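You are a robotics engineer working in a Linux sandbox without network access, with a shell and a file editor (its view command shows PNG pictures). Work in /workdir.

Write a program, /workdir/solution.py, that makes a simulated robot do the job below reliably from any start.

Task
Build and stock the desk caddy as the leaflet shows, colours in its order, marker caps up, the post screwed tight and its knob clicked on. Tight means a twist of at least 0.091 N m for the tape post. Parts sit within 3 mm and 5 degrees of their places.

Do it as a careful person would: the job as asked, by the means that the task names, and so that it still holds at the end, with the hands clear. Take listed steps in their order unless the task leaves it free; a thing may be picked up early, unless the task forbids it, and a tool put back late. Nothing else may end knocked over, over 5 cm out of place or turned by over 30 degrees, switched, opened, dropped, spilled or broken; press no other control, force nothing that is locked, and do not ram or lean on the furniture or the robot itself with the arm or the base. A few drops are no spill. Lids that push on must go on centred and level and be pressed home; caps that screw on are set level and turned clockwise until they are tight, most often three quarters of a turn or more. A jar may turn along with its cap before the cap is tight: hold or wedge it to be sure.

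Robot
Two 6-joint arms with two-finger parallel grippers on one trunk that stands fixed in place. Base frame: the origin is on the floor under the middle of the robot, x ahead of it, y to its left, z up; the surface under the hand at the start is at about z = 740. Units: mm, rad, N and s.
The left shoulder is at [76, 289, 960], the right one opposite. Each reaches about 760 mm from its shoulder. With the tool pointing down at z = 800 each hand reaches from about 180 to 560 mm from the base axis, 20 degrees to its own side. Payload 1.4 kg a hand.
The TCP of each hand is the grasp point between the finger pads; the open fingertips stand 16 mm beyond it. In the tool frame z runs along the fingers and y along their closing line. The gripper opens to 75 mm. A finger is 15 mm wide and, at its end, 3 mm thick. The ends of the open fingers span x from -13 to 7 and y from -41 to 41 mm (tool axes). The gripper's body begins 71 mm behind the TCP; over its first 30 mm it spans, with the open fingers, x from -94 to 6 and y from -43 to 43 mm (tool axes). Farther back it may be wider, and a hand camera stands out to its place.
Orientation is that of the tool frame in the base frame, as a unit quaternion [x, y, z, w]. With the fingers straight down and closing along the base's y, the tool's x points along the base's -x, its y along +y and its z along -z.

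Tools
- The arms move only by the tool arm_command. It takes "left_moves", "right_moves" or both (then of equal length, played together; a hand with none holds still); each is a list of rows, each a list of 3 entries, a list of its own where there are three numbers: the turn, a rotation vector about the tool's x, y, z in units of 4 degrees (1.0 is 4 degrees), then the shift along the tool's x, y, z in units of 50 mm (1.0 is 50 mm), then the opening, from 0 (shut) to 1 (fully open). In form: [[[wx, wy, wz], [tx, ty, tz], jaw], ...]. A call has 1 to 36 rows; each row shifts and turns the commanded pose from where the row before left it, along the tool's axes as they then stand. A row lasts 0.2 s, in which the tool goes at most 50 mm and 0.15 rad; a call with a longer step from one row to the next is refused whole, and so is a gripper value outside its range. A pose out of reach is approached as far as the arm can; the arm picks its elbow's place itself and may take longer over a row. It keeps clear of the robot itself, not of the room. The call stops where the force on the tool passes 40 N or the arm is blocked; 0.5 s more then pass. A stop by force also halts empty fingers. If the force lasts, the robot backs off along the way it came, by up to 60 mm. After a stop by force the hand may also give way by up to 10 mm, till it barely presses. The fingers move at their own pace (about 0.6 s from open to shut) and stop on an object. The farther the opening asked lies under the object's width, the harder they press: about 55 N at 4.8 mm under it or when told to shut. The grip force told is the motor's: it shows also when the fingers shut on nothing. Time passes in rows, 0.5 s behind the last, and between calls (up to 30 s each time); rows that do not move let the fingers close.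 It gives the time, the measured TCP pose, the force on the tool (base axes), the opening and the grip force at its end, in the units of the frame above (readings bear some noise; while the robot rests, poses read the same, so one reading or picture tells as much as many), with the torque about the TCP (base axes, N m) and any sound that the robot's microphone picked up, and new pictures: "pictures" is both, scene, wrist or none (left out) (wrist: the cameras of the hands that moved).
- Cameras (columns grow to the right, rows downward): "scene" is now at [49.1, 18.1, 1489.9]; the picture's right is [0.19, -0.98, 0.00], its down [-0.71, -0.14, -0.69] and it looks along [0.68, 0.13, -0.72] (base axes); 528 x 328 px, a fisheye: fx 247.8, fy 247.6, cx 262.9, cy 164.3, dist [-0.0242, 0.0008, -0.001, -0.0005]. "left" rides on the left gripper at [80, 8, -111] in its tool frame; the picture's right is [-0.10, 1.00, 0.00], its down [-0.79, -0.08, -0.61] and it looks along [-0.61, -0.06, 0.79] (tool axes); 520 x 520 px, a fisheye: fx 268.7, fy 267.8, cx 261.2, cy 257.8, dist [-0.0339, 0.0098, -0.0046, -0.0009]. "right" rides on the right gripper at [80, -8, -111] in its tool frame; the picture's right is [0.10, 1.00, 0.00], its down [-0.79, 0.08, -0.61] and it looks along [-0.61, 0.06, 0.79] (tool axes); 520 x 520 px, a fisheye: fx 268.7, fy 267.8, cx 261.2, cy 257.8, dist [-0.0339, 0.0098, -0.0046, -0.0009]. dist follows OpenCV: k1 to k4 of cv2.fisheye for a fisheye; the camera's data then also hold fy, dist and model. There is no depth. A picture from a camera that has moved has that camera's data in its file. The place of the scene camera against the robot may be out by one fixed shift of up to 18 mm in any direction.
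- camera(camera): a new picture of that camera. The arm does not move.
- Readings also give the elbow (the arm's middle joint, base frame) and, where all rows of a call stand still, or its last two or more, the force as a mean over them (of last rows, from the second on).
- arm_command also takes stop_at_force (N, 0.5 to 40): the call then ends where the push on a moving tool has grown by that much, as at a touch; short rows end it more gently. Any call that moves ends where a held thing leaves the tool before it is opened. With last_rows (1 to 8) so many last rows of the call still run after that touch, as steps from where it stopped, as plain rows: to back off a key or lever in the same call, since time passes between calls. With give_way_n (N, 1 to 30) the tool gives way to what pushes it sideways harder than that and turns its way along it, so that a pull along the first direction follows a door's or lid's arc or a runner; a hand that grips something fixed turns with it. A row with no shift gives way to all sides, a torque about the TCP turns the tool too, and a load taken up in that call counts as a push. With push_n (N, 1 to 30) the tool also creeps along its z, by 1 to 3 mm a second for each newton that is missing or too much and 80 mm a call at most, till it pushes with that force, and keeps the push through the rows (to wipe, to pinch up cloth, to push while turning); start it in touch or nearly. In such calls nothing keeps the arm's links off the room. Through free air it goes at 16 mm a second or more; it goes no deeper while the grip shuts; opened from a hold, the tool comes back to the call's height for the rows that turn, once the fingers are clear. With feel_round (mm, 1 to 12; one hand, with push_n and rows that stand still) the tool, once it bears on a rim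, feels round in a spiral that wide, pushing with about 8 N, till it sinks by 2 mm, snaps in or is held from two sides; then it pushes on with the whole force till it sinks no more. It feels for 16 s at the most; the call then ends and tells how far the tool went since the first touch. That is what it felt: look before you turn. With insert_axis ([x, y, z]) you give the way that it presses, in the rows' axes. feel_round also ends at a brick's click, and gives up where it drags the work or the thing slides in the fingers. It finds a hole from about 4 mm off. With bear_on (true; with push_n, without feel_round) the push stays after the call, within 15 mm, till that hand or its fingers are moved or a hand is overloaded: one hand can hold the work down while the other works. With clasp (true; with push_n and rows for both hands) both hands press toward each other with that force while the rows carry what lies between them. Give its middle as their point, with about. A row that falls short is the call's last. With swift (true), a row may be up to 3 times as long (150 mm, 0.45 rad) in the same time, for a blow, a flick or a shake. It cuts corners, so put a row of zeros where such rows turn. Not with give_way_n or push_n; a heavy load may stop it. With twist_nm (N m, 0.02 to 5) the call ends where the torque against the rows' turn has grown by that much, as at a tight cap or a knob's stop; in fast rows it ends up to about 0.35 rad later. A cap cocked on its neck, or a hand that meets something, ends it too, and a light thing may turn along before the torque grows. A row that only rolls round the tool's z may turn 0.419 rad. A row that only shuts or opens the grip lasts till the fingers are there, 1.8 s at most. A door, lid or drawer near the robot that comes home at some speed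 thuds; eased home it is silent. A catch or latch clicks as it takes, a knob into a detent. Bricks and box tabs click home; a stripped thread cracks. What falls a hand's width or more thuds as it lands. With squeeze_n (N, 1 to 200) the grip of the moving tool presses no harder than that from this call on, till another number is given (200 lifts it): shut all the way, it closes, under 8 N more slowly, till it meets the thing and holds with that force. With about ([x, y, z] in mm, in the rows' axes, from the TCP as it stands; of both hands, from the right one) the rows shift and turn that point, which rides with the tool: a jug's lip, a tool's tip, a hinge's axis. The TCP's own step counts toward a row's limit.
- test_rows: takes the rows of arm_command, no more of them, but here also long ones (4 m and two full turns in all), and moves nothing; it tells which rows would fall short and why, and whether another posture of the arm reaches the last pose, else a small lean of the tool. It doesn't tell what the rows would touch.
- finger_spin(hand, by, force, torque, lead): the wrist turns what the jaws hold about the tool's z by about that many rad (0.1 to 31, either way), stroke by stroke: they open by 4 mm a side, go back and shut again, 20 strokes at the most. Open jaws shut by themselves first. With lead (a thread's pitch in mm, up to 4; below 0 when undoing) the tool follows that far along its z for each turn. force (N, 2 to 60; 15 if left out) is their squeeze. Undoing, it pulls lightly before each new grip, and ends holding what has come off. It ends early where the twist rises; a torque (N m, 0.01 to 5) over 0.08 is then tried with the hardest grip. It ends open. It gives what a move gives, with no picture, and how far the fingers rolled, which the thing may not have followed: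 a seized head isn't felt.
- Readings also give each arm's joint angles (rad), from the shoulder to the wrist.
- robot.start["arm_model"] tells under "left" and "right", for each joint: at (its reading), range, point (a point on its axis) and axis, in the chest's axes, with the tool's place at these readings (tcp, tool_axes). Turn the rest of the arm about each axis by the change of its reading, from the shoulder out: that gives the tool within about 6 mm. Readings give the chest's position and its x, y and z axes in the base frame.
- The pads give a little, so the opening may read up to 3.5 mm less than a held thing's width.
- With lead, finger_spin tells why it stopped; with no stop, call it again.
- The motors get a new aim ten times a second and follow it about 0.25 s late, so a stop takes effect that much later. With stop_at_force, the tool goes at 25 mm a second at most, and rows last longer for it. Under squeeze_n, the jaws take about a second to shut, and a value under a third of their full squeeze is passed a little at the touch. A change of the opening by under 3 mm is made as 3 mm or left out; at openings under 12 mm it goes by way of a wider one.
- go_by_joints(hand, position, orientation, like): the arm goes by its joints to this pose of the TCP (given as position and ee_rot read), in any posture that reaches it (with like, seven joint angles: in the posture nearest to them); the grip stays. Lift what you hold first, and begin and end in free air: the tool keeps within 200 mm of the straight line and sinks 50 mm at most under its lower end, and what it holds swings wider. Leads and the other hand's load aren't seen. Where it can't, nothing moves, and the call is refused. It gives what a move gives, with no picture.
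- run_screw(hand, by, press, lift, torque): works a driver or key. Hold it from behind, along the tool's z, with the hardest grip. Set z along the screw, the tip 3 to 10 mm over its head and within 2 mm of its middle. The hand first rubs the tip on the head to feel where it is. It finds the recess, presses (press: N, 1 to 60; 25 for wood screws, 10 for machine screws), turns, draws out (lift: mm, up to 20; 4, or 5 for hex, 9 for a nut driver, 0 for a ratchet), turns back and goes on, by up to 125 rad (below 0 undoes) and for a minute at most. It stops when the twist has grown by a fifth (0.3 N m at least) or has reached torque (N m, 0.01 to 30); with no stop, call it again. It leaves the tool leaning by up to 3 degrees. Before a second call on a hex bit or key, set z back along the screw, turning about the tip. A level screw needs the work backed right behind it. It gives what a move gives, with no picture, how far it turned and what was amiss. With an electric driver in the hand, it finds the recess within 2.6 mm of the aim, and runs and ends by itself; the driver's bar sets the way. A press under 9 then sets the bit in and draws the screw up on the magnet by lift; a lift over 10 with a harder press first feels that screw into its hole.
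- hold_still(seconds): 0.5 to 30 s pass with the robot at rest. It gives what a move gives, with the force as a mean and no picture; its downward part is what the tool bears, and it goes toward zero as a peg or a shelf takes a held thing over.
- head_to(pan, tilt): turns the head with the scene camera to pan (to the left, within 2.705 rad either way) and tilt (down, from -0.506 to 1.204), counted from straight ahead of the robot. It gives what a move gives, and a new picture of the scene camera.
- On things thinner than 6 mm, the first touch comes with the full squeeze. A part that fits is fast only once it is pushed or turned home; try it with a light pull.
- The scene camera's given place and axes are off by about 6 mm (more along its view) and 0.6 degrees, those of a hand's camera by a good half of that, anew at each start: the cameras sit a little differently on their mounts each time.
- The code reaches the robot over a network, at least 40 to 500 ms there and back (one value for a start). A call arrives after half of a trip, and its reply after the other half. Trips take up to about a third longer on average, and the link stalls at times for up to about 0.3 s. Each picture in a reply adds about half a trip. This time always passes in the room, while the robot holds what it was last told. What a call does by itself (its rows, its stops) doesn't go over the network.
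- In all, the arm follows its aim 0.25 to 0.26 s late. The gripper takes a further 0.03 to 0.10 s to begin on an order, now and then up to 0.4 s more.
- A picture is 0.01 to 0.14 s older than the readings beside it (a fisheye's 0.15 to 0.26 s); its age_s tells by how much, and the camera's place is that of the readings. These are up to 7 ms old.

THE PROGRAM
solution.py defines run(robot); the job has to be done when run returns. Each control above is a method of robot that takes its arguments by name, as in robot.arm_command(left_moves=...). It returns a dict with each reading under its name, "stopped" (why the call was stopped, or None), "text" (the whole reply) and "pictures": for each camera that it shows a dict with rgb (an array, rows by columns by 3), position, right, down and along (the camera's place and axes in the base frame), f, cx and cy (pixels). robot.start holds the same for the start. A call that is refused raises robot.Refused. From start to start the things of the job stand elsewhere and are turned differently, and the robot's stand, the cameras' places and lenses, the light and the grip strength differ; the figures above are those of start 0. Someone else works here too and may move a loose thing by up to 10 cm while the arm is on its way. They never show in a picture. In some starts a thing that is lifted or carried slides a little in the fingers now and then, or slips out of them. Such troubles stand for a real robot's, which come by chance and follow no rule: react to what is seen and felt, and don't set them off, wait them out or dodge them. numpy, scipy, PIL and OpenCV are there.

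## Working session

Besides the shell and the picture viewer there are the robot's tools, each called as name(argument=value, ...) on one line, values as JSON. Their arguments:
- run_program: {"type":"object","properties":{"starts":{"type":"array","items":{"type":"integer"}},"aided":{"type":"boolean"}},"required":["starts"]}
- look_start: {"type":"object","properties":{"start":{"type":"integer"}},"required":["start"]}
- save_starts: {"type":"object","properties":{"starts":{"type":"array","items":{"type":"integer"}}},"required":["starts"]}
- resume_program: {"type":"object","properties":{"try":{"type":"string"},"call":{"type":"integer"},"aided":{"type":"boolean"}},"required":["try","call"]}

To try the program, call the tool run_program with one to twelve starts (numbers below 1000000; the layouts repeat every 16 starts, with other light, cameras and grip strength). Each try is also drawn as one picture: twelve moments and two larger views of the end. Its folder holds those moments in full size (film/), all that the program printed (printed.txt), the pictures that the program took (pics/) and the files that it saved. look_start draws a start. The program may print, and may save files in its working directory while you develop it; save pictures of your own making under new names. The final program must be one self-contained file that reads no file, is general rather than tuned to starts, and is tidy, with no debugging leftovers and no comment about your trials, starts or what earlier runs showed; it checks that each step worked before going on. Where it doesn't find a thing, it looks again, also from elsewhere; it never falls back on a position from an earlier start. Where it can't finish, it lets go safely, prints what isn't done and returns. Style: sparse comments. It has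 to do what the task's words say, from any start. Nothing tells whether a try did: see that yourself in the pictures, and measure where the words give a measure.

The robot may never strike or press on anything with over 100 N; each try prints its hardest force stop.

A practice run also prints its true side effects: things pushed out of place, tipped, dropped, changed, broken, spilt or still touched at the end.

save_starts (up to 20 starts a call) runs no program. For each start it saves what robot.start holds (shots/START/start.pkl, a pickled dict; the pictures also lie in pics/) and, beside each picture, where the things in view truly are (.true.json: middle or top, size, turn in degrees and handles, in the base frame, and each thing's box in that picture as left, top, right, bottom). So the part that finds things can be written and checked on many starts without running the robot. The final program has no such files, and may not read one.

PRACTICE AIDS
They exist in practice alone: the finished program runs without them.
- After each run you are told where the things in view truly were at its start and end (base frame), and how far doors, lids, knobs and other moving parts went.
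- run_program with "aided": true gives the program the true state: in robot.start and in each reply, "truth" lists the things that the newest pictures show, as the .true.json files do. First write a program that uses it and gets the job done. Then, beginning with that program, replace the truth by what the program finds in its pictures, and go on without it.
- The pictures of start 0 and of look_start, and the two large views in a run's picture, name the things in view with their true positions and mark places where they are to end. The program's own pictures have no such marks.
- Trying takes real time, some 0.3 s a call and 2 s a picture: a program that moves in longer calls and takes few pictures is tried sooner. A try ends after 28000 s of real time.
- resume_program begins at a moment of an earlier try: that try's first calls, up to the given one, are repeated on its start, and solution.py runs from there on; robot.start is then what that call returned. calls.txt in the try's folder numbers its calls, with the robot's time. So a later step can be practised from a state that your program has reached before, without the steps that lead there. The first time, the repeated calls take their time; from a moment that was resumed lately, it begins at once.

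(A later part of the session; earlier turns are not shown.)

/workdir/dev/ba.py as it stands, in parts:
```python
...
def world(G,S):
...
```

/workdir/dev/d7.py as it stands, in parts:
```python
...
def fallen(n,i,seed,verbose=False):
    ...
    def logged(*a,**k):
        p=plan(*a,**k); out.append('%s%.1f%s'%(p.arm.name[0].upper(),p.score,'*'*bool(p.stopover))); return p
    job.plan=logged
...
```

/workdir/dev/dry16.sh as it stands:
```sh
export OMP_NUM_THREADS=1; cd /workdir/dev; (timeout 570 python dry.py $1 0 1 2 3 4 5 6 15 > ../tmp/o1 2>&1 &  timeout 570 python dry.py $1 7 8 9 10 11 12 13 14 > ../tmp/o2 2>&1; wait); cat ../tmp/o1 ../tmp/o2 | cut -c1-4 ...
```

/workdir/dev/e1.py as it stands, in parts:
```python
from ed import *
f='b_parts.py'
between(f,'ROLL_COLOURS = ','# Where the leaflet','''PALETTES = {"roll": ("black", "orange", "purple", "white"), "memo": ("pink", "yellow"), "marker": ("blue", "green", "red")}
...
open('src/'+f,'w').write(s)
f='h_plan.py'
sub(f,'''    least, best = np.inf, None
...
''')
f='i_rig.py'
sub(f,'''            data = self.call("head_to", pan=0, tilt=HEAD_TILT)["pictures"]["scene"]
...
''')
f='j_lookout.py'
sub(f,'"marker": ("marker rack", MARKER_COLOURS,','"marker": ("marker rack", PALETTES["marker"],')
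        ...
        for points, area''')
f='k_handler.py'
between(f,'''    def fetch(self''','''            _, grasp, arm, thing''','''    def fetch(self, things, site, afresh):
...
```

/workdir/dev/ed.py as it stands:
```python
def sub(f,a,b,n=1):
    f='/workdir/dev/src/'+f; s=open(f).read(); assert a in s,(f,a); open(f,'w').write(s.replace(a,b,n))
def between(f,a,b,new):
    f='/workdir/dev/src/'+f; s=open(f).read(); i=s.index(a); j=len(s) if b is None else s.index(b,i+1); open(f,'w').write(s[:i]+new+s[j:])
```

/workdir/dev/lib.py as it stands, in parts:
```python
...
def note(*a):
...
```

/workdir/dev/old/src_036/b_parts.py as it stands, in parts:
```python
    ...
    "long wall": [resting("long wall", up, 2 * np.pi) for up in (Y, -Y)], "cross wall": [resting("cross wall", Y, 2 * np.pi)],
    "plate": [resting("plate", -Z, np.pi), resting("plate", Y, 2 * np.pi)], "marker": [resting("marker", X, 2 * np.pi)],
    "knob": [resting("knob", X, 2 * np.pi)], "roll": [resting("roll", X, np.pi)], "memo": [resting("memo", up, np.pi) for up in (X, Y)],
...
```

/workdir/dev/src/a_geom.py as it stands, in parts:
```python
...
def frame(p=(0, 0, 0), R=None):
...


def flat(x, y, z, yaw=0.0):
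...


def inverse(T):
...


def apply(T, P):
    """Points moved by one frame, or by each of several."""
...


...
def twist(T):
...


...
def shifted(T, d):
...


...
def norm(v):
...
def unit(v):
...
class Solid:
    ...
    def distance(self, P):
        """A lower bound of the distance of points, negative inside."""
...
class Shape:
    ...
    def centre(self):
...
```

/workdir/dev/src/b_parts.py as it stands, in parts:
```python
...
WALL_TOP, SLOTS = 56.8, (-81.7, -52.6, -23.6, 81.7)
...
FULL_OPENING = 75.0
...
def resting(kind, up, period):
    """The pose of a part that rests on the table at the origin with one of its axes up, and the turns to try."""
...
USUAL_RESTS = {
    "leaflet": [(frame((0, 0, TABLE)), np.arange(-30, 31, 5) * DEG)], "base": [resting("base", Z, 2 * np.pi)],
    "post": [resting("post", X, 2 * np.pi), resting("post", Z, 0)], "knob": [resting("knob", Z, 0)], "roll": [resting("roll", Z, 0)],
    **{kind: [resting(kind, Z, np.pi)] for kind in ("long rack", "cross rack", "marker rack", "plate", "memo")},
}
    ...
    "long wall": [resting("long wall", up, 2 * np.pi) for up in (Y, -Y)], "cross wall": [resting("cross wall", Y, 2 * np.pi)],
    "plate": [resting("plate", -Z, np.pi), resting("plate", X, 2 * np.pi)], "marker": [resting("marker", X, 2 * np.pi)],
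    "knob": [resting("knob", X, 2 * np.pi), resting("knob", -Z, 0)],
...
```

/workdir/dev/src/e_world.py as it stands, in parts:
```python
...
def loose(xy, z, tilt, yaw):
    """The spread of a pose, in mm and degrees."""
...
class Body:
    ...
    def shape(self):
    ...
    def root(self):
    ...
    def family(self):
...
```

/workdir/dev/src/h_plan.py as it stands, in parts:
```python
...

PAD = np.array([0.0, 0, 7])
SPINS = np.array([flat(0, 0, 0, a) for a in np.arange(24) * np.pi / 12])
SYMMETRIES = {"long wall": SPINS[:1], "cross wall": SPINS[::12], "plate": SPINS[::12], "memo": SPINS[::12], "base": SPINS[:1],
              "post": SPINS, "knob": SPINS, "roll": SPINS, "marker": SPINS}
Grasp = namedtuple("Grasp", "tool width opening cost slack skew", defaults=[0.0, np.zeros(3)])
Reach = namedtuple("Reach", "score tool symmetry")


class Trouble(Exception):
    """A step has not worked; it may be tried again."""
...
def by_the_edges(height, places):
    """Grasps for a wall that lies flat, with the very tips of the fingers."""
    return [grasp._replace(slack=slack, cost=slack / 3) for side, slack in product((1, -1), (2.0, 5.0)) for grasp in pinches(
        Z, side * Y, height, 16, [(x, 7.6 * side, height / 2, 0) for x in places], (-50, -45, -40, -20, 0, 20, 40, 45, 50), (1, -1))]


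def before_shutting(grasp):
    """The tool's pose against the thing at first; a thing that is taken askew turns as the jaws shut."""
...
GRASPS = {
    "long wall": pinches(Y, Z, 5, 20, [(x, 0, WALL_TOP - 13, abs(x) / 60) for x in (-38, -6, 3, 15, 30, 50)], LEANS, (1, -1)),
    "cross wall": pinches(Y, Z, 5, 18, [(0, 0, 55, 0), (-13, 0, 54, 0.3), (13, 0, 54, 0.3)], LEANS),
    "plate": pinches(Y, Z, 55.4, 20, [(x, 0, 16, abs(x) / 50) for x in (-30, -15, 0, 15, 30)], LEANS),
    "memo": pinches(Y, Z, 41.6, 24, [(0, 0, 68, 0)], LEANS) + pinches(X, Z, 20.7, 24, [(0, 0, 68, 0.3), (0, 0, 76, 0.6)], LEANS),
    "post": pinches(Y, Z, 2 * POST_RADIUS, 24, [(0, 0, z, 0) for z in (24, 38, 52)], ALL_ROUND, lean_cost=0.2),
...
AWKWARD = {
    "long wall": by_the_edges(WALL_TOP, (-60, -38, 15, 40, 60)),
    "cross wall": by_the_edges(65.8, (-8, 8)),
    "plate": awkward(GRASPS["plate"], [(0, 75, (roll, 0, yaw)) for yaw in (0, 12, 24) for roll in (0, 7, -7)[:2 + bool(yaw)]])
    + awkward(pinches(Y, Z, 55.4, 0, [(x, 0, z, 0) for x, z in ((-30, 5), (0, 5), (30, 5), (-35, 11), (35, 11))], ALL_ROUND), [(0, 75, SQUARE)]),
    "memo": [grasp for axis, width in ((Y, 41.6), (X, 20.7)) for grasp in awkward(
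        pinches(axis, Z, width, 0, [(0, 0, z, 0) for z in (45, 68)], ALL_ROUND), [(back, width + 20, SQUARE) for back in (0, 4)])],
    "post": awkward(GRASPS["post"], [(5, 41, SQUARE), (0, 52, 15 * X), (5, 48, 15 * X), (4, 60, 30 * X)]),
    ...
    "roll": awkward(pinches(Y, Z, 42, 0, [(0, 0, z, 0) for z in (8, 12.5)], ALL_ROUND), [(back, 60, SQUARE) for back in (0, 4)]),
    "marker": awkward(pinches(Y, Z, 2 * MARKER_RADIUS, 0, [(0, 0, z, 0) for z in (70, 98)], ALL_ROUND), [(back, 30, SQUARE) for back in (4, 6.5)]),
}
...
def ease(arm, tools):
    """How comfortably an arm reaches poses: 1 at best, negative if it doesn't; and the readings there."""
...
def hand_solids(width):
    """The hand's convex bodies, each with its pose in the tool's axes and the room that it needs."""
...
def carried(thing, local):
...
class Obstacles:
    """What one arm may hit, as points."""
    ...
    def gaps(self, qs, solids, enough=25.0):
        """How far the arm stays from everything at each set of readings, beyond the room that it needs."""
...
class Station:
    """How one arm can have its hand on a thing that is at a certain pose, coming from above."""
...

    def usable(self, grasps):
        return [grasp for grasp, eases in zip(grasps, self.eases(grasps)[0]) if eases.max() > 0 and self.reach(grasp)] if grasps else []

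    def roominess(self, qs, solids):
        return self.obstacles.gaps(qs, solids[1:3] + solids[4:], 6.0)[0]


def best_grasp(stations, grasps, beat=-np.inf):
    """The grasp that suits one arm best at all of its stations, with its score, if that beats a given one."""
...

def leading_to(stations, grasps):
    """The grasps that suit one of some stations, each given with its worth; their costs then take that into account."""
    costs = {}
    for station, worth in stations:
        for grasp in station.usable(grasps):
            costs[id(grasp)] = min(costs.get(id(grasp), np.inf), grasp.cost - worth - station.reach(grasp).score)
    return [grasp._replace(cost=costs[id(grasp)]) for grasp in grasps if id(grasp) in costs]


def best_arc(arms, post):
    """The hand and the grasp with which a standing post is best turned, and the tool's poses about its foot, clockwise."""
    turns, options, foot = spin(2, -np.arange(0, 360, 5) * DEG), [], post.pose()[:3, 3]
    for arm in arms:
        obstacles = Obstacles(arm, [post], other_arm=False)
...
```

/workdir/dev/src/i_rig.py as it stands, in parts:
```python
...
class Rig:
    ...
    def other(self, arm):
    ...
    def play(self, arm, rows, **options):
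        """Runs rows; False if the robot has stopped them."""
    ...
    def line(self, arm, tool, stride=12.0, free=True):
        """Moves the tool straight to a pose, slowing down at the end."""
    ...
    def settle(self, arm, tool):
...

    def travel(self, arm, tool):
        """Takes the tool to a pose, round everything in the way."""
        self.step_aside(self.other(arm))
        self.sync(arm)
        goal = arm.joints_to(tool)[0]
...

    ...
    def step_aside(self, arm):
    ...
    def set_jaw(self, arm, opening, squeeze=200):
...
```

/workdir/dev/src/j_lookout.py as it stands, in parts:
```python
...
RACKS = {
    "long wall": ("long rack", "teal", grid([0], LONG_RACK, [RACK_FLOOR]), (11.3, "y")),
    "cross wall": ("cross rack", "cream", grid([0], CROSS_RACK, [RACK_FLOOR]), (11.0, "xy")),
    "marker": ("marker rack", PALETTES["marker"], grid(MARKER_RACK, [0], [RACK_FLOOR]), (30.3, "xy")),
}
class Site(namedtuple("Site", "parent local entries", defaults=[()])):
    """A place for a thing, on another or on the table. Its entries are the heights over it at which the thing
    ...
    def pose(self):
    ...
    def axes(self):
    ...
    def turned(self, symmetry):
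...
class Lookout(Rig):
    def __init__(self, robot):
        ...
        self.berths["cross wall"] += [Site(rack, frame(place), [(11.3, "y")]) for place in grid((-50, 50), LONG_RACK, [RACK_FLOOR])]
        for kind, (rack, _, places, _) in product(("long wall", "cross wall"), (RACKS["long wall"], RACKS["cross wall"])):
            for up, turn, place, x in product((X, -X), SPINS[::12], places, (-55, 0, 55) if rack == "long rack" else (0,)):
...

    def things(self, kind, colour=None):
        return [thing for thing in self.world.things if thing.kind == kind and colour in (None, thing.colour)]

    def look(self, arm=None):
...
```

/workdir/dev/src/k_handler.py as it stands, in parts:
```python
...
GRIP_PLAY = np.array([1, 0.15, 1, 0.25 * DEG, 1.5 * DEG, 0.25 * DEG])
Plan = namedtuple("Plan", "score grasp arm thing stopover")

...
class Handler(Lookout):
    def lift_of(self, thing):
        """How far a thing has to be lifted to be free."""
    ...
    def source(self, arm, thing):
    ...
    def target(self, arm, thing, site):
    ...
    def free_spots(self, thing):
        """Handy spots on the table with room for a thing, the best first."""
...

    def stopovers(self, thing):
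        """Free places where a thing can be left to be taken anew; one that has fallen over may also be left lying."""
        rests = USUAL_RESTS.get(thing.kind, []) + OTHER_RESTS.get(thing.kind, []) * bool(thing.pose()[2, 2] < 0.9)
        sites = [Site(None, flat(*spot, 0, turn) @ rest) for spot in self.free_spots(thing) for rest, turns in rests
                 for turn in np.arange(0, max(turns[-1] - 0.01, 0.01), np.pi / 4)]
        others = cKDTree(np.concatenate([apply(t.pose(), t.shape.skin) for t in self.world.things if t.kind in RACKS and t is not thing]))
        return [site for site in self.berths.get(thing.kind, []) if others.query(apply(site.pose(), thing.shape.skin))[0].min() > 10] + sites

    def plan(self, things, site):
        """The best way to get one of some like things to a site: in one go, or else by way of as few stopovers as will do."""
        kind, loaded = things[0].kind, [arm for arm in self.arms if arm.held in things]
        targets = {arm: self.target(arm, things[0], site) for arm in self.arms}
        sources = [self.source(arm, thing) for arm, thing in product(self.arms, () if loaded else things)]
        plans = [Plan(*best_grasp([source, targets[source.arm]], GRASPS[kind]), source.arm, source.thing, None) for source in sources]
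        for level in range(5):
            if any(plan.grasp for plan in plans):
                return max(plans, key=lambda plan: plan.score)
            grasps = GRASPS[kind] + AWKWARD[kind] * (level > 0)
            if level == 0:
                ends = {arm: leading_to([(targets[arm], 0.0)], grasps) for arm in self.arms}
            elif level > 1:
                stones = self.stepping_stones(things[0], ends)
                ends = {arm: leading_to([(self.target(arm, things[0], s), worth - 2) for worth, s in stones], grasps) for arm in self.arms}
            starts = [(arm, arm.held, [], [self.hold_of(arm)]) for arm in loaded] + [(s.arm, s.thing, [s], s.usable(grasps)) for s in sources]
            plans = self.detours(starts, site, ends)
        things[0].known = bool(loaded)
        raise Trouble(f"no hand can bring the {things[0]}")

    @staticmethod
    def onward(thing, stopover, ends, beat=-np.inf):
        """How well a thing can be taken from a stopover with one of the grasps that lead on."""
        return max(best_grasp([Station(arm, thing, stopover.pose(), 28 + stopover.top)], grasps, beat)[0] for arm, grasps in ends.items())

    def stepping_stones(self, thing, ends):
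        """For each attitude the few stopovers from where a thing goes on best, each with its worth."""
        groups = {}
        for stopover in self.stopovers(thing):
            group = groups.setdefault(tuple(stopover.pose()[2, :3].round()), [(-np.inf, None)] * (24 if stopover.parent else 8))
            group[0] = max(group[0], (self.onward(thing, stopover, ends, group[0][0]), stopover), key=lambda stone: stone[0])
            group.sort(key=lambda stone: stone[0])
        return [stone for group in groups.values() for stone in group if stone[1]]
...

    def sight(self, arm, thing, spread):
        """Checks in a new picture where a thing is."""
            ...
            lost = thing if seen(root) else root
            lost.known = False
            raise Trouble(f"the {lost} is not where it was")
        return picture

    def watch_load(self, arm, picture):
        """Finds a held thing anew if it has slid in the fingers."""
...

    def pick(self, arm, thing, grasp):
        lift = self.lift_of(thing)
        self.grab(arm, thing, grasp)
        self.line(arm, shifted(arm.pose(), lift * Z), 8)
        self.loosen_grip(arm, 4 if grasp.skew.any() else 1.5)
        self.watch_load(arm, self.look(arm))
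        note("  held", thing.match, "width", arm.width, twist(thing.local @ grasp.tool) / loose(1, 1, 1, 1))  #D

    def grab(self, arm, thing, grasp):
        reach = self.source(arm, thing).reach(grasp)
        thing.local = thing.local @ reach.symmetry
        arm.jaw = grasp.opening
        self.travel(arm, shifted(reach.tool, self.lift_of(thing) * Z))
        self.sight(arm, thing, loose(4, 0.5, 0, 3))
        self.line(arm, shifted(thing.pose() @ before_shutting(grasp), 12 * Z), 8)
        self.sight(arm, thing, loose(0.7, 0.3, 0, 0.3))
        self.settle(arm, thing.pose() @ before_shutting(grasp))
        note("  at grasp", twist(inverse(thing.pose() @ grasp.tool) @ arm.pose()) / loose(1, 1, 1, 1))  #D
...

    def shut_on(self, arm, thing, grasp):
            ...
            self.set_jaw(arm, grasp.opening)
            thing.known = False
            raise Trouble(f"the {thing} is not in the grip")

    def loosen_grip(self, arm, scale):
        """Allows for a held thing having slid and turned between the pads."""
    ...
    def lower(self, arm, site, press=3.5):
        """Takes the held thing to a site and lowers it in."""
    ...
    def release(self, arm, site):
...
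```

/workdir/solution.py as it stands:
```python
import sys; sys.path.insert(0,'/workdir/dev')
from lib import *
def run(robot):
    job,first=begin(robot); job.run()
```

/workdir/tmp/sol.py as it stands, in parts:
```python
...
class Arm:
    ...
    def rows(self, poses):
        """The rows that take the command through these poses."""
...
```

```bash
cd /workdir/dev; cp -r src old/src_stones; cat > _e.py <<'EOF'
from ed import *
between('j_lookout.py','        for kind, (rack, _, places, _) in product(','    def things(','\n')
sub('b_parts.py','resting("plate", X, 2 * np.pi)]','resting("plate", Y, 2 * np.pi)]')
between('k_handler.py','    def stopovers(','    def sight(','''    def stopovers(self, thing):
        """Free places where a thing can stand to be taken anew."""
        if thing.kind in RACKS:
            others = cKDTree(np.concatenate([apply(t.pose(), t.shape.skin) for t in self.world.things if t.kind in RACKS and t is not thing]))
            return [site for site in self.berths[thing.kind] if others.query(apply(site.pose(), thing.shape.skin))[0].min() > 10]
        return [Site(None, flat(*spot, 0, turn) @ rest) for spot in self.free_spots(thing) for rest, turns in USUAL_RESTS[thing.kind]
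                for turn in np.arange(0, max(turns[-1] - 0.01, 0.01), np.pi / 4)]

    def plans(self, things, site):
        """Ways to get one of some like things to a site, the plainest first: in one go, by a stopover, from hand to hand."""
        kind, loaded = things[0].kind, [arm for arm in self.arms if arm.held in things]
        targets = {arm: self.target(arm, things[0], site) for arm in self.arms}
        sources = [self.source(arm, thing) for arm, thing in product(self.arms, () if loaded else things)]
        yield [Plan(*best_grasp([source, targets[source.arm]], GRASPS[kind]), source.arm, source.thing) for source in sources]
        ends = {arm: target.priced(GRASPS[kind]) for arm, target in targets.items()}
        for grasps in (GRASPS[kind], GRASPS[kind] + AWKWARD[kind]):
            starts = [(arm, arm.held, [self.hold_of(arm)]) for arm in loaded] + [(s.arm, s.thing, s.priced(grasps)) for s in sources]
            yield [plan for start in starts for plan in self.detours(*start, site, ends)]
        for takes in (ends, dict.fromkeys(self.arms, GRASPS[kind]))[:1 + any(ends.values())]:
            meetings = [(arm, thing, best_meeting(arm, thing, grasps, self.other(arm), takes[self.other(arm)])) for arm, thing, grasps in starts]
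            yield [Plan(meeting.score, meeting.given, arm, thing, None, takes[self.other(arm)]) for arm, thing, meeting in meetings if meeting]

    def plan(self, things, site):
        for plans in self.plans(things, site):
            if any(plan.grasp for plan in plans):
                return max(plans, key=lambda plan: plan.score)
        things[0].known = any(arm.held is things[0] for arm in self.arms)
        raise Trouble(f"no hand can bring the {things[0]}")

    def detours(self, arm, thing, grasps, site, ends):
        """Ever better plans that lead to a stopover from where the thing can go on."""
        best, hope = -np.inf, max((1 - grasp.cost for takes in ends.values() for grasp in takes), default=None)
        stopovers = self.stopovers(thing) if grasps and hope is not None else []
        ways = [norm(s.pose()[:2, 3] - [thing.pose()[:2, 3], site.pose()[:2, 3]]).sum() / 600 for s in stopovers]
        for way, stopover in sorted(zip(ways, stopovers), key=lambda pair: pair[0]):
            score, grasp = best_grasp([self.target(arm, thing, stopover)], grasps, best + way - hope)
            if grasp:
                score += max(best_grasp([Station(taker, thing, stopover.pose(), 28 + stopover.top)], takes, best + way - score)[0]
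                             for taker, takes in ends.items()) - way
            if score > best:
                best = score
                yield Plan(score, grasp, arm, thing, stopover)

    def hold_of(self, arm):
        return arm.grasp._replace(tool=inverse(arm.held.local), slack=3.5, cost=0.0)

    def fetch(self, things, site, afresh):
        """Gets one of some like things into a hand so that it can go to a site; gives the hand, and the site turned to suit it."""
        for attempt in range(6):
            for arm in self.arms:
                reach = arm.held in things and (attempt or not afresh) and self.target(arm, arm.held, site).reach(self.hold_of(arm))
                if reach:
                    return arm, site.turned(reach.symmetry)
            _, grasp, arm, thing, stopover, takes = plan = self.plan(things, site)
            note("plan", thing, arm.name, plan.score, "lean", np.degrees(np.arccos(-grasp.tool[2, 2])), grasp.tool[:3, 3], stopover and stopover.pose()[:3, 3], "HANDOVER" * bool(takes))  #D
            if not arm.held:
                self.pick(arm, thing, grasp)
            if takes:
                self.hand_over(arm, takes)
            reach = stopover and self.target(arm, thing, stopover).reach(self.hold_of(arm))
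            if reach:
                self.lower(arm, stopover.turned(reach.symmetry))
                self.release(arm, stopover.turned(reach.symmetry))
        raise Trouble(f"the {things[0]} can't be had the right way")

    def hand_over(self, giver, grasps):
        """Passes a thing to the other hand, which takes it with one of some grasps."""
        thing, taker = giver.held, self.other(giver)
        meeting = best_meeting(giver, thing, [self.hold_of(giver)], taker, grasps)
        if not meeting:
            raise Trouble(f"the {thing} can't be passed on")
        self.travel(giver, meeting.pose @ inverse(thing.local))
        self.loosen_grip(giver, 2)
        self.watch_load(giver, self.look(giver))
        thing.local, taker.jaw = thing.local @ meeting.symmetry, meeting.taken.opening
        tool = thing.pose() @ meeting.taken.tool
        self.travel(taker, tool @ frame(-BACK_OFF * Z), alone=False)
        self.grab(taker, thing, meeting.taken, -tool[:3, 2], 0.2)
        giver.held = None
        self.set_jaw(giver, giver.grasp.opening)
        self.line(giver, giver.pose() @ frame(-BACK_OFF * Z), 8)
        self.loosen_grip(taker, 3)
        self.watch_load(taker, self.look(taker))
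        note("  taken", thing.match, "width", taker.width, twist(thing.local @ meeting.taken.tool) / loose(1, 1, 1, 1))  #D

''')
sub('k_handler.py','"score grasp arm thing stopover")','"score grasp arm thing stopover takes", defaults=[None, None])')
sub('k_handler.py','            lost.known = False\n','            lost.known = root.parent is not None\n')
between('k_handler.py','    def pick(','        self.settle(arm, thing.pose() @ before','''    def pick(self, arm, thing, grasp):
        lift, reach = self.lift_of(thing), self.source(arm, thing).reach(grasp)
        thing.local, arm.jaw = thing.local @ reach.symmetry, grasp.opening
        self.travel(arm, shifted(reach.tool, lift * Z))
        self.grab(arm, thing, grasp, Z, 1)
        self.line(arm, shifted(arm.pose(), lift * Z), 8)
        self.loosen_grip(arm, 4 if grasp.skew.any() else 1.5)
        self.watch_load(arm, self.look(arm))
        note("  held", thing.match, "width", arm.width, twist(thing.local @ grasp.tool) / loose(1, 1, 1, 1))  #D

    def grab(self, arm, thing, grasp, away, doubt):
        """Closes in on a thing by sight, against a direction, and grips it."""
        self.sight(arm, thing, doubt * loose(4, 0.5, 0, 3))
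        self.line(arm, shifted(thing.pose() @ before_shutting(grasp), 12 * away), 8)
        self.sight(arm, thing, loose(0.7, 0.3, 0, 0.3))
''')
sub('k_handler.py','''            thing.known = False
            raise Trouble(f"the {thing} is not in the grip")''','''            thing.known = thing.root().parent is not None
            raise Trouble(f"the {thing} is not in the grip")''')
sub('i_rig.py','''    def travel(self, arm, tool):
        """Takes the tool to a pose, round everything in the way."""
        self.step_aside(self.other(arm))
''','''    def travel(self, arm, tool, alone=True):
        """Takes the tool to a pose, round everything in the way."""
        if alone:
            self.step_aside(self.other(arm))
''')
between('h_plan.py','    def usable(','    def roominess(','''    def priced(self, grasps):
        """The grasps that can be had here, each the cheaper the better it suits."""
        usable = [grasp for grasp, eases in zip(grasps, self.eases(grasps)[0]) if eases.max() > 0 and self.reach(grasp)]
        return [grasp._replace(cost=grasp.cost - self.reach(grasp).score) for grasp in usable]

''')
between('h_plan.py','def leading_to(','def best_arc(','''def hands_apart(given, taken, tool):
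    """The gap between two hands on one thing, the second with a pose in the first one's axes."""
    first = [apply(local, solid.coat) for width in (given.width, given.opening) for solid, local, _ in hand_solids(width)]
    P = apply(inverse(tool), np.concatenate(first))
    return min(solid.distance(P - local[:3, 3]).min() for width in (taken.width, taken.opening) for solid, local, _ in hand_solids(width))


def best_meeting(giver, thing, givens, taker, takens):
    """The best pair of grasps, and a pose of the thing in the air, for passing it from one hand to the other; or None."""
    rng, pairs, best = giver.world.rng, [], None
    for given, taken in product(sorted(givens, key=lambda grasp: grasp.cost)[:40], takens):
        angles = np.arccos(np.clip((SYMMETRIES[thing.kind] @ taken.tool)[:, :3, 2] @ given.tool[:3, 2], -1, 1)) / DEG
        pairs += [(given.cost + taken.cost + abs(angle - 105) / 50 + rng.random() / 2, given, taken, symmetry)
                  for angle, symmetry in zip(angles, SYMMETRIES[thing.kind]) if 55 < angle < 170]
    stances = np.array([frame(rng.uniform((300, -70, 890), (520, 70, 1020)), rot(rng.uniform((-0.5, -1.2, -0.5), (0.5, 0.3, 0.5)), 1.0)) for _ in range(400)])
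    obstacles = [Obstacles(arm, [thing], other_arm=False) for arm in (giver, taker)]
    for cost, given, taken, symmetry in sorted(pairs, key=lambda pair: pair[0])[:2500]:
        if best and best.score > 1.5 - cost:
            break
        tools = np.array([given.tool, symmetry @ taken.tool])
        up, left = -unit(tools[:, :3, 2].sum(0)), giver.side * unit(tools[1, :3, 2] - tools[0, :3, 2])
        poses = stances @ inverse(frame(tools[:, :3, 3].mean(0), np.array([np.cross(left, up), left, up]).T))
        eases, qs = zip(*(ease(arm, poses @ np.array([tool, tool @ frame(-BACK_OFF * Z)])[:, None]) for arm, tool in zip((giver, taker), tools)))
        eases = np.min(eases, (0, 1))
        i = np.argmax(eases)
        if eases[i] > 0.15 and (gap := hands_apart(given, taken, inverse(tools[0]) @ tools[1])) > 3:
            solids = hand_solids(FULL_OPENING) + carried(thing, inverse(given.tool)), hand_solids(FULL_OPENING)
            score = eases[i] + min(gap, 10) / 10 - cost
            if (not best or score > best.score) and min(o.gaps(q[:, i], s).min() for o, q, s in zip(obstacles, qs, solids)) > 15:
                best = Meeting(score, given, taken, symmetry, poses[i])
    return best


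''')
sub('h_plan.py','Reach = namedtuple("Reach", "score tool symmetry")','Reach = namedtuple("Reach", "score tool symmetry")\nMeeting = namedtuple("Meeting", "score given taken symmetry pose")')
sub('h_plan.py','PAD = np.array([0.0, 0, 7])','PAD, BACK_OFF = np.array([0.0, 0, 7]), 45.0')
sub('h_plan.py','''for x in places], (-50, -45, -40, -20, 0, 20, 40, 45, 50), (1, -1))]''','''for x in places], range(-45, 46, 15), (1, -1), 1.0)]''')
sub('h_plan.py','grasp._replace(slack=slack, cost=slack / 3)','grasp._replace(slack=slack, cost=grasp.cost + slack / 3)')
sub('h_plan.py','by_the_edges(WALL_TOP, (-60, -38, 15, 40, 60))','by_the_edges(WALL_TOP, (-38, -8, 15, 40))')
sub('h_plan.py','by_the_edges(65.8, (-8, 8))','by_the_edges(65.8, (-12, 0, 12))')
sub('h_plan.py','[(0, 0, z, 0) for z in (45, 68)]','[(0, 0, z, 0) for z in (20, 45, 68)]')
sub('h_plan.py','[(0, 0, z, 0) for z in (70, 98)]','[(0, 0, z, 0) for z in (45, 70, 98)]')
EOF
python _e.py; sed -i "s/'\*'\*bool(p.stopover)/'*'*bool(p.stopover)+'H'*bool(p.takes)/" d7.py dry.py; export OMP_NUM_THREADS=1; (timeout 570 python d7.py 1:0:8 0:8:14 14:0:4 > ../tmp/o1 2>&1 & timeout 570 python d7.py 3:0:8 2:8:14 16:0:4 > ../tmp/o2 2>&1; wait); cat ../tmp/o1 ../tmp/o2 | cut -c1-120
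```

```text
0 long wall 1 (288.8 205.8) 4s L2.8H
1 long wall 0 (294.0 197.6) 5s L2.2H
2 long wall 0 (362.5 53.3) 3s L2.6H
3 long wall 1 (408.0 151.4) 2s L2.2H
4 long wall 1 (348.7 -176.3) 2s R2.7H
5 long wall 0 (259.5 56.7) 2s R2.3H
6 long wall 1 (428.0 582.5) 2s L1.9H
7 long wall 0 (390.4 331.0) 3s L2.2H
8 long wall 1 (328.8 -8.7) 3s R2.6H
9 long wall 0 (235.3 192.6) 6s R1.3H
10 long wall 1 (330.0 473.5) 3s L2.5H
11 long wall 0 (289.3 -121.2) 3s R0.6H
12 long wall 1 (253.9 312.1) 3s L1.8H
13 long wall 1 (234.3 -16.1) 4s R2.2H
0 memo 0 (286.2 205.6) 2s L0.9* L1.5
1 memo 1 (485.2 333.2) 2s L0.4H
2 memo 0 (392.4 44.3) 3s L-0.3* R1.5
3 memo 1 (390.9 289.2) 1s L0.5* L0.4
0 cross wall 0 (373.9 214.8) 4s L1.4H
1 cross wall 0 (573.6 123.5) 2s L0.8H
2 cross wall 0 (407.8 48.9) 4s R1.2H
3 cross wall 0 (464.0 183.0) 3s L1.0H R2.1* L1.6
4 cross wall 0 (394.8 262.0) 3s L1.3H
5 cross wall 0 (486.4 265.6) 1s L1.2H
6 cross wall 0 (537.9 422.9) 3s L1.1H !!no hand can bring the cr
7 cross wall 0 (384.8 247.0) 3s L1.2H
8 cross wall 0 (358.2 173.0) 3s L1.8H
9 cross wall 0 (458.8 356.2) 3s L1.5H R2.3* L1.8
10 cross wall 0 (380.9 233.2) 4s L1.5H
11 cross wall 0 (585.4 400.7) 1s L-0.2H
12 cross wall 0 (420.1 302.8) 2s L-0.2H !!no hand can bring the cr
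13 cross wall 0 (478.5 414.5) 1s L2.1H
0 marker 0 (481.5 -206.3) 6s R1.1* R1.7
1 marker 0 (477.3 -243.0) 6s R1.7H
2 marker 0 (336.2 -297.1) 6s R1.4H
3 marker 0 (617.8 -52.8) 6s R-0.7H
```

```bash
cd /workdir/dev; cat > _e.py <<'EOF'
from ed import *
between('k_handler.py','        for takes in (ends, dict.fromkeys','    def plan(','''        yield self.handovers(starts, ends)
        ways_on = [s for s in self.stopovers(things[0])[:12] if self.onward(things[0], s, ends) > -np.inf]
        yield self.handovers(starts, {arm: sum((self.target(arm, things[0], s).priced(GRASPS[kind]) for s in ways_on), []) for arm in self.arms})

    def handovers(self, starts, takes):
        meetings = [(arm, thing, best_meeting(arm, thing, grasps, self.other(arm), takes[self.other(arm)])) for arm, thing, grasps in starts]
        return [Plan(meeting.score, meeting.given, arm, thing, None, takes[self.other(arm)]) for arm, thing, meeting in meetings if meeting]

    @staticmethod
    def onward(thing, stopover, ends, beat=-np.inf):
        """How well a thing can be taken from a stopover with one of the grasps that suit its site."""
        return max(best_grasp([Station(arm, thing, stopover.pose(), 28 + stopover.top)], grasps, beat)[0] for arm, grasps in ends.items())

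''')
between('k_handler.py','            if grasp:\n                score += max(','            if score > best:','''            if grasp:
                score += self.onward(thing, stopover, ends, best + way - score) - way
''')
EOF
python _e.py; cat >> lib.py <<'EOF'

# ---- practice-only faults
import traceback
class Faulty(Job):
    drops={}; moves={}
    def now(s): return min(i for i in range(99) if i not in s.placed)
    def follow(s,arm,qs,free=True,newtons=0.0):
        if arm.held and traceback.extract_stack()[-2].name=='travel' and s.now() in s.drops:
            k=max(2,int(len(qs)*s.drops.pop(s.now()))); super().follow(arm,qs[:k]); note('TROUBLE (injected drop)',arm.held,arm.held.centre())
            arm.jaw=min(75,arm.width+25); s.play(arm,arm.rows([arm.command]*3),squeeze_n=200); arm.jaw=0; s.play(arm,arm.rows([arm.command]*5),squeeze_n=20); qs=qs[k:]
        return super().follow(arm,qs,free,newtons)
    def shove(s,t):
        rng=np.random.default_rng(s.now()); O=Obstacles(s.arms[0],t.family(),other_arm=False)
        for _ in range(300):
            d=rng.uniform(25,90)*rot(Z,rng.uniform(0,7))@X; T=shifted(turned(t.local,rng.normal()*0.2*Z,t.centre()),d)
            if O.tree.query(apply(T,t.shape.skin))[0].min()>12 and 230<T[0,3]<620: t.local=T; note('TROUBLE (injected move)',t,d); return
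    def fetch(s,things,site,afresh):
        m=s.moves.pop(s.now(),None)
        if m: s.shove(s.base if m=='base' else things[0].root())
        return super().fetch(things,site,afresh)
def start_number(): return int(os.getcwd().split('start')[-1])
def faulty(job,drops={},moves={}):
    job.__class__=Faulty; job.drops=dict(drops); job.moves=dict(moves); return job
EOF
export OMP_NUM_THREADS=1; python d7.py 3:6:7 2:12:13 12:0:2 6:0:2 9:0:2 | cut -c1-100; bash dry16.sh
```

```text
6 cross wall 0 (537.9 422.9) 7s L1.6H R2.3* L1.8
12 cross wall 0 (420.1 302.8) 5s L0.2H R2.3* L1.8
0 knob 1 (247.5 -211.1) 7s L1.1H
1 knob 1 (419.1 -262.1) 5s R1.1H
0 plate 0 (399.1 343.3) 2s L1.3H
1 plate 0 (426.0 310.6) 2s L1.3H
0 roll 0 (403.8 -206.4) 60s !!no hand can bring the or
1 roll 0 (435.6 -206.5) 10s R0.7H
0 20s poR1.4/100* !!the post was cocked!! roR0.9/10
1 15s poR1.9/119* !!the post was cocked!!
2 17s poR2.4/80* !!the post was cocked!!
3 10s loR0.4/50 plL0.3/29 !!the post was cocked!! meL0.1/29 meL0.8/29 maR0.8/50
4 21s poR2.6/80* !!the post was cocked!! roR0.5/45
5 10s !!the post was cocked!!
6 10s !!the post was cocked!! meL1.2/40*
15 12s !!the post was cocked!!
7 23s loL0.7/50 crL2.6/10* plL0.4/19* poR1.2/119* !!the post was cocked!! meL1.9/0* meL1.0/50
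8 29s poR1.6/100* !!the post was cocked!!
9 9s !!the post was cocked!! maR1.0/50
10 25s loL1.0/19 loL0.9/29 poR2.2/90* !!the post was cocked!!
11 10s loR1.0/50 plL1.0/19 !!the post was cocked!!
12 11s !!the post was cocked!!
13 17s poR3.0/50* !!the post was cocked!!
14 12s !!the post was cocked!!
```

```bash
cd /workdir; ls; ls dev dev/src; wc -l dev/src/*; cat dev/harness.sh; cat dev/lib.py; ls runs | tail -20
```

```text
dev
pics
runs
shots
solution.py
start0
tmp
dev:
__pycache__
_e.py
b1.py
ba.py
build.py
d1.py
d2.py
d3.py
d4.py
d5.py
d6.py
d7.py
d8.py
d9.py
dry.py
dry16.sh
dv.py
e1.py
ed.py
ent.py
explib.py
f1.py
f2.py
f3.py
fing.py
fitshape.py
full.py
harness.sh
k2.py
k3.py
k4.py
k5.py
k6.py
k7.py
k8.py
kfit.py
kin.py
kp.py
l1.py
lib.py
m1.py
m2.py
m3.py
m4.py
m5.py
m6.py
old
old_geom.py
ov.py
plot.py
run16.sh
s1.py
s2.py
s3.py
sc.py
sc2.py
sc3.py
sc4.py
shp.py
slides.py
src
st.py
st2.py
st3.py
st4.py
t1.py
t2.py
t3.py
t4.py
t5.py
t6.py
tr.sh
util.py
w1.py
z.py
z2.py

dev/src:
a_geom.py
b_parts.py
c_kin.py
d_picture.py
e_world.py
f_arm.py
g_search.py
h_plan.py
i_rig.py
j_lookout.py
k_handler.py
l_job.py
   271 dev/src/a_geom.py
   169 dev/src/b_parts.py
    66 dev/src/c_kin.py
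   122 dev/src/d_picture.py
   289 dev/src/e_world.py
   144 dev/src/f_arm.py
   182 dev/src/g_search.py
   293 dev/src/h_plan.py
   141 dev/src/i_rig.py
   189 dev/src/j_lookout.py
   303 dev/src/k_handler.py
   200 dev/src/l_job.py
  2369 total
cat > /workdir/solution.py <<EOT
import sys; sys.path.insert(0,'/workdir/dev')
from lib import *
def run(robot):
    job,first=begin(robot${1:+,'$1'}); job.run()
EOT
import sys,glob,pickle,time,os
sys.path.insert(0,'/workdir/dev')
for _f in sorted(glob.glob('/workdir/dev/src/*.py')): exec(compile(open(_f).read(),_f,'exec'))
from PIL import Image
np.set_printoptions(precision=2,suppress=True,linewidth=200)
def save(im,path): Image.fromarray(np.clip(np.asarray(im),0,255).astype(np.uint8)).save(path)
def tile(ims,n):
    ims=list(ims); h=max(i.shape[0] for i in ims); w=max(i.shape[1] for i in ims)
    ims=[np.pad(i,((0,h-i.shape[0]),(0,w-i.shape[1]),(0,0))) for i in ims]
    while len(ims)%n: ims.append(ims[0]*0)
    return np.vstack([np.hstack(ims[i:i+n]) for i in range(0,len(ims),n)])
def survey_log(s): return pickle.load(open(glob.glob(f'/workdir/runs/01[01]_start{s}')[0]+'/log.pkl','rb'))
def draw(world,pic,bodies=None,k=2,gam=0.7,box=None,col=(255,0,0)):
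    im=cv2.resize((255*(pic.rgb/255.)**gam).astype(np.uint8),None,fx=k,fy=k,interpolation=cv2.INTER_CUBIC)
    if bodies is None:
        bodies=world.present()+[f for a in world.arms if a.camera is pic.camera for f in a.fingers]
    for o in (world.outlines(pic,bodies) if bodies else []):
        for u in (o.uv+.5)*k-.5: cv2.circle(im,(int(round(u[0])),int(round(u[1]))),1 if k>3 else 0,col,-1)
    if box is not None: im=im[max(0,int(box[1]*k)):int(box[3]*k),max(0,int(box[0]*k)):int(box[2]*k)]
    return np.ascontiguousarray(np.rot90(im,2)) if pic.rgb.shape[0]==520 else im
def yaw_of(T): return np.arctan2(T[1,0],T[0,0])
def truth_of(r):
    T={}
    for t in r.get('truth',[]): T.setdefault(t['name'],[]).append(t)
    return T
def tpose(ts,z=740):
    c=np.mean([t['centre'] for t in ts],0); return flat(c[0],c[1],z,ts[0]['yaw']*DEG)
# ---- dev harness
LOG={'f':None,'n':0,'calls':0}
def note(*a):
    if LOG['f']: print('[%d]'%LOG['calls'],*[fmt(x) for x in a],file=LOG['f'],flush=True)
def fmt(x):
    if isinstance(x,Match): return '<e%.2f c%.2f s%.2f n%d%s>'%(x.edges,x.colour,x.share,x.count,'' if x.fits else ' NO')
    if isinstance(x,(float,np.floating)): return '%.2f'%x
    if isinstance(x,np.ndarray): return '('+' '.join('%.1f'%v for v in x.ravel())+')'
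    return x
WATCH=set()
def record(job,tool,r):
    with open('stiff.pkl','ab') as f:
        for a in job.arms: pickle.dump((LOG['calls'],tool,a.side,joints_for(a.side,a.command)[0],joints_for(a.side,read_pose(r,a.name))[0],r[a.name+'_force'],r[a.name+'_wrist_torque'],r.get(a.name+'_mean force'),r['stopped']),f)
def odd(tool,r):
    new=[k for k in r if not k.startswith(('left','right','chest','head')) and k not in('stopped','text','clock','pictures','truth')]
    if new: note('ODD',{k:r[k] for k in new})
    for t in r.get('truth',[]):
        if t['name'] in WATCH: note('TRUTH',t)
    if r['stopped']: note('STOPPED',r['stopped'])
def snap(job,pic):
    if LOG['f']:
        ok,png=cv2.imencode('.png',pic.rgb)
        d=dict(f=pic.focus[0],fy=pic.focus[1],cx=pic.middle[0],cy=pic.middle[1],dist=pic.distortion)
        pickle.dump((job.world,pic.camera,d,png),open('ov/%04d.pkl'%LOG['calls'],'wb'))
def unsnap(run,call,start='*'):
    w,cam,d,png=pickle.load(open(glob.glob(f'/workdir/runs/{run:03d}_start{start}/ov/{call:04d}.pkl')[0],'rb'))
    d['rgb']=cv2.imdecode(png,1); return w,Picture(d,cam)
def show(job,pic):
    if LOG['f']:
        cv2.imwrite('ov/%04d.jpg'%LOG['calls'],draw(job.world,pic,k=2)[...,::-1],[cv2.IMWRITE_JPEG_QUALITY,92])
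class Counted:
    def __init__(s,robot): s.r=robot; s.start=robot.start; s.Refused=robot.Refused; s.last=robot.start
    def __getattr__(s,n):
        def f(**k):
            LOG['calls']+=1; s.last=getattr(s.r,n)(**k); return s.last
        return f
def checkpoint(job,tag):
    r,job.robot=job.robot,None; pickle.dump((LOG['calls'],tag,job),open('ck_%04d.pkl'%LOG['calls'],'wb')); job.robot=r; note('=== checkpoint',tag)
def begin(robot,ck=None):
    LOG['f']=open('log.txt','w'); LOG['calls']=0; os.makedirs('ov',exist_ok=True); robot=Counted(robot)
    if ck is None: return Job(robot),0
    LOG['calls'],tag,job=pickle.load(open(ck,'rb')); job.robot=robot; return job,tag

ROLL_COLOURS,MEMO_COLOURS,MARKER_COLOURS=(PALETTES[k] for k in('roll','memo','marker'))

# ---- practice-only faults
import traceback
class Faulty(Job):
    drops={}; moves={}
    def now(s): return min(i for i in range(99) if i not in s.placed)
    def follow(s,arm,qs,free=True,newtons=0.0):
        if arm.held and traceback.extract_stack()[-2].name=='travel' and s.now() in s.drops:
            k=max(2,int(len(qs)*s.drops.pop(s.now()))); super().follow(arm,qs[:k]); note('TROUBLE (injected drop)',arm.held,arm.held.centre())
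            arm.jaw=min(75,arm.width+25); s.play(arm,arm.rows([arm.command]*3),squeeze_n=200); arm.jaw=0; s.play(arm,arm.rows([arm.command]*5),squeeze_n=20); qs=qs[k:]
        return super().follow(arm,qs,free,newtons)
    def shove(s,t):
        rng=np.random.default_rng(s.now()); O=Obstacles(s.arms[0],t.family(),other_arm=False)
        for _ in range(300):
            d=rng.uniform(25,90)*rot(Z,rng.uniform(0,7))@X; T=shifted(turned(t.local,rng.normal()*0.2*Z,t.centre()),d)
            if O.tree.query(apply(T,t.shape.skin))[0].min()>12 and 230<T[0,3]<620: t.local=T; note('TROUBLE (injected move)',t,d); return
    def fetch(s,things,site,afresh):
        m=s.moves.pop(s.now(),None)
        if m: s.shove(s.base if m=='base' else things[0].root())
        return super().fetch(things,site,afresh)
def start_number(): return int(os.getcwd().split('start')[-1])
def faulty(job,drops={},moves={}):
    job.__class__=Faulty; job.drops=dict(drops); job.moves=dict(moves); return job
032_start6
033_start0
034_start1
034_start3
035_start10
035_start11
035_start13
035_start4
035_start5
035_start7
035_start8
035_start9
036_start108
036_start11
036_start111
036_start112
036_start114
036_start13
036_start4
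036_start7
```

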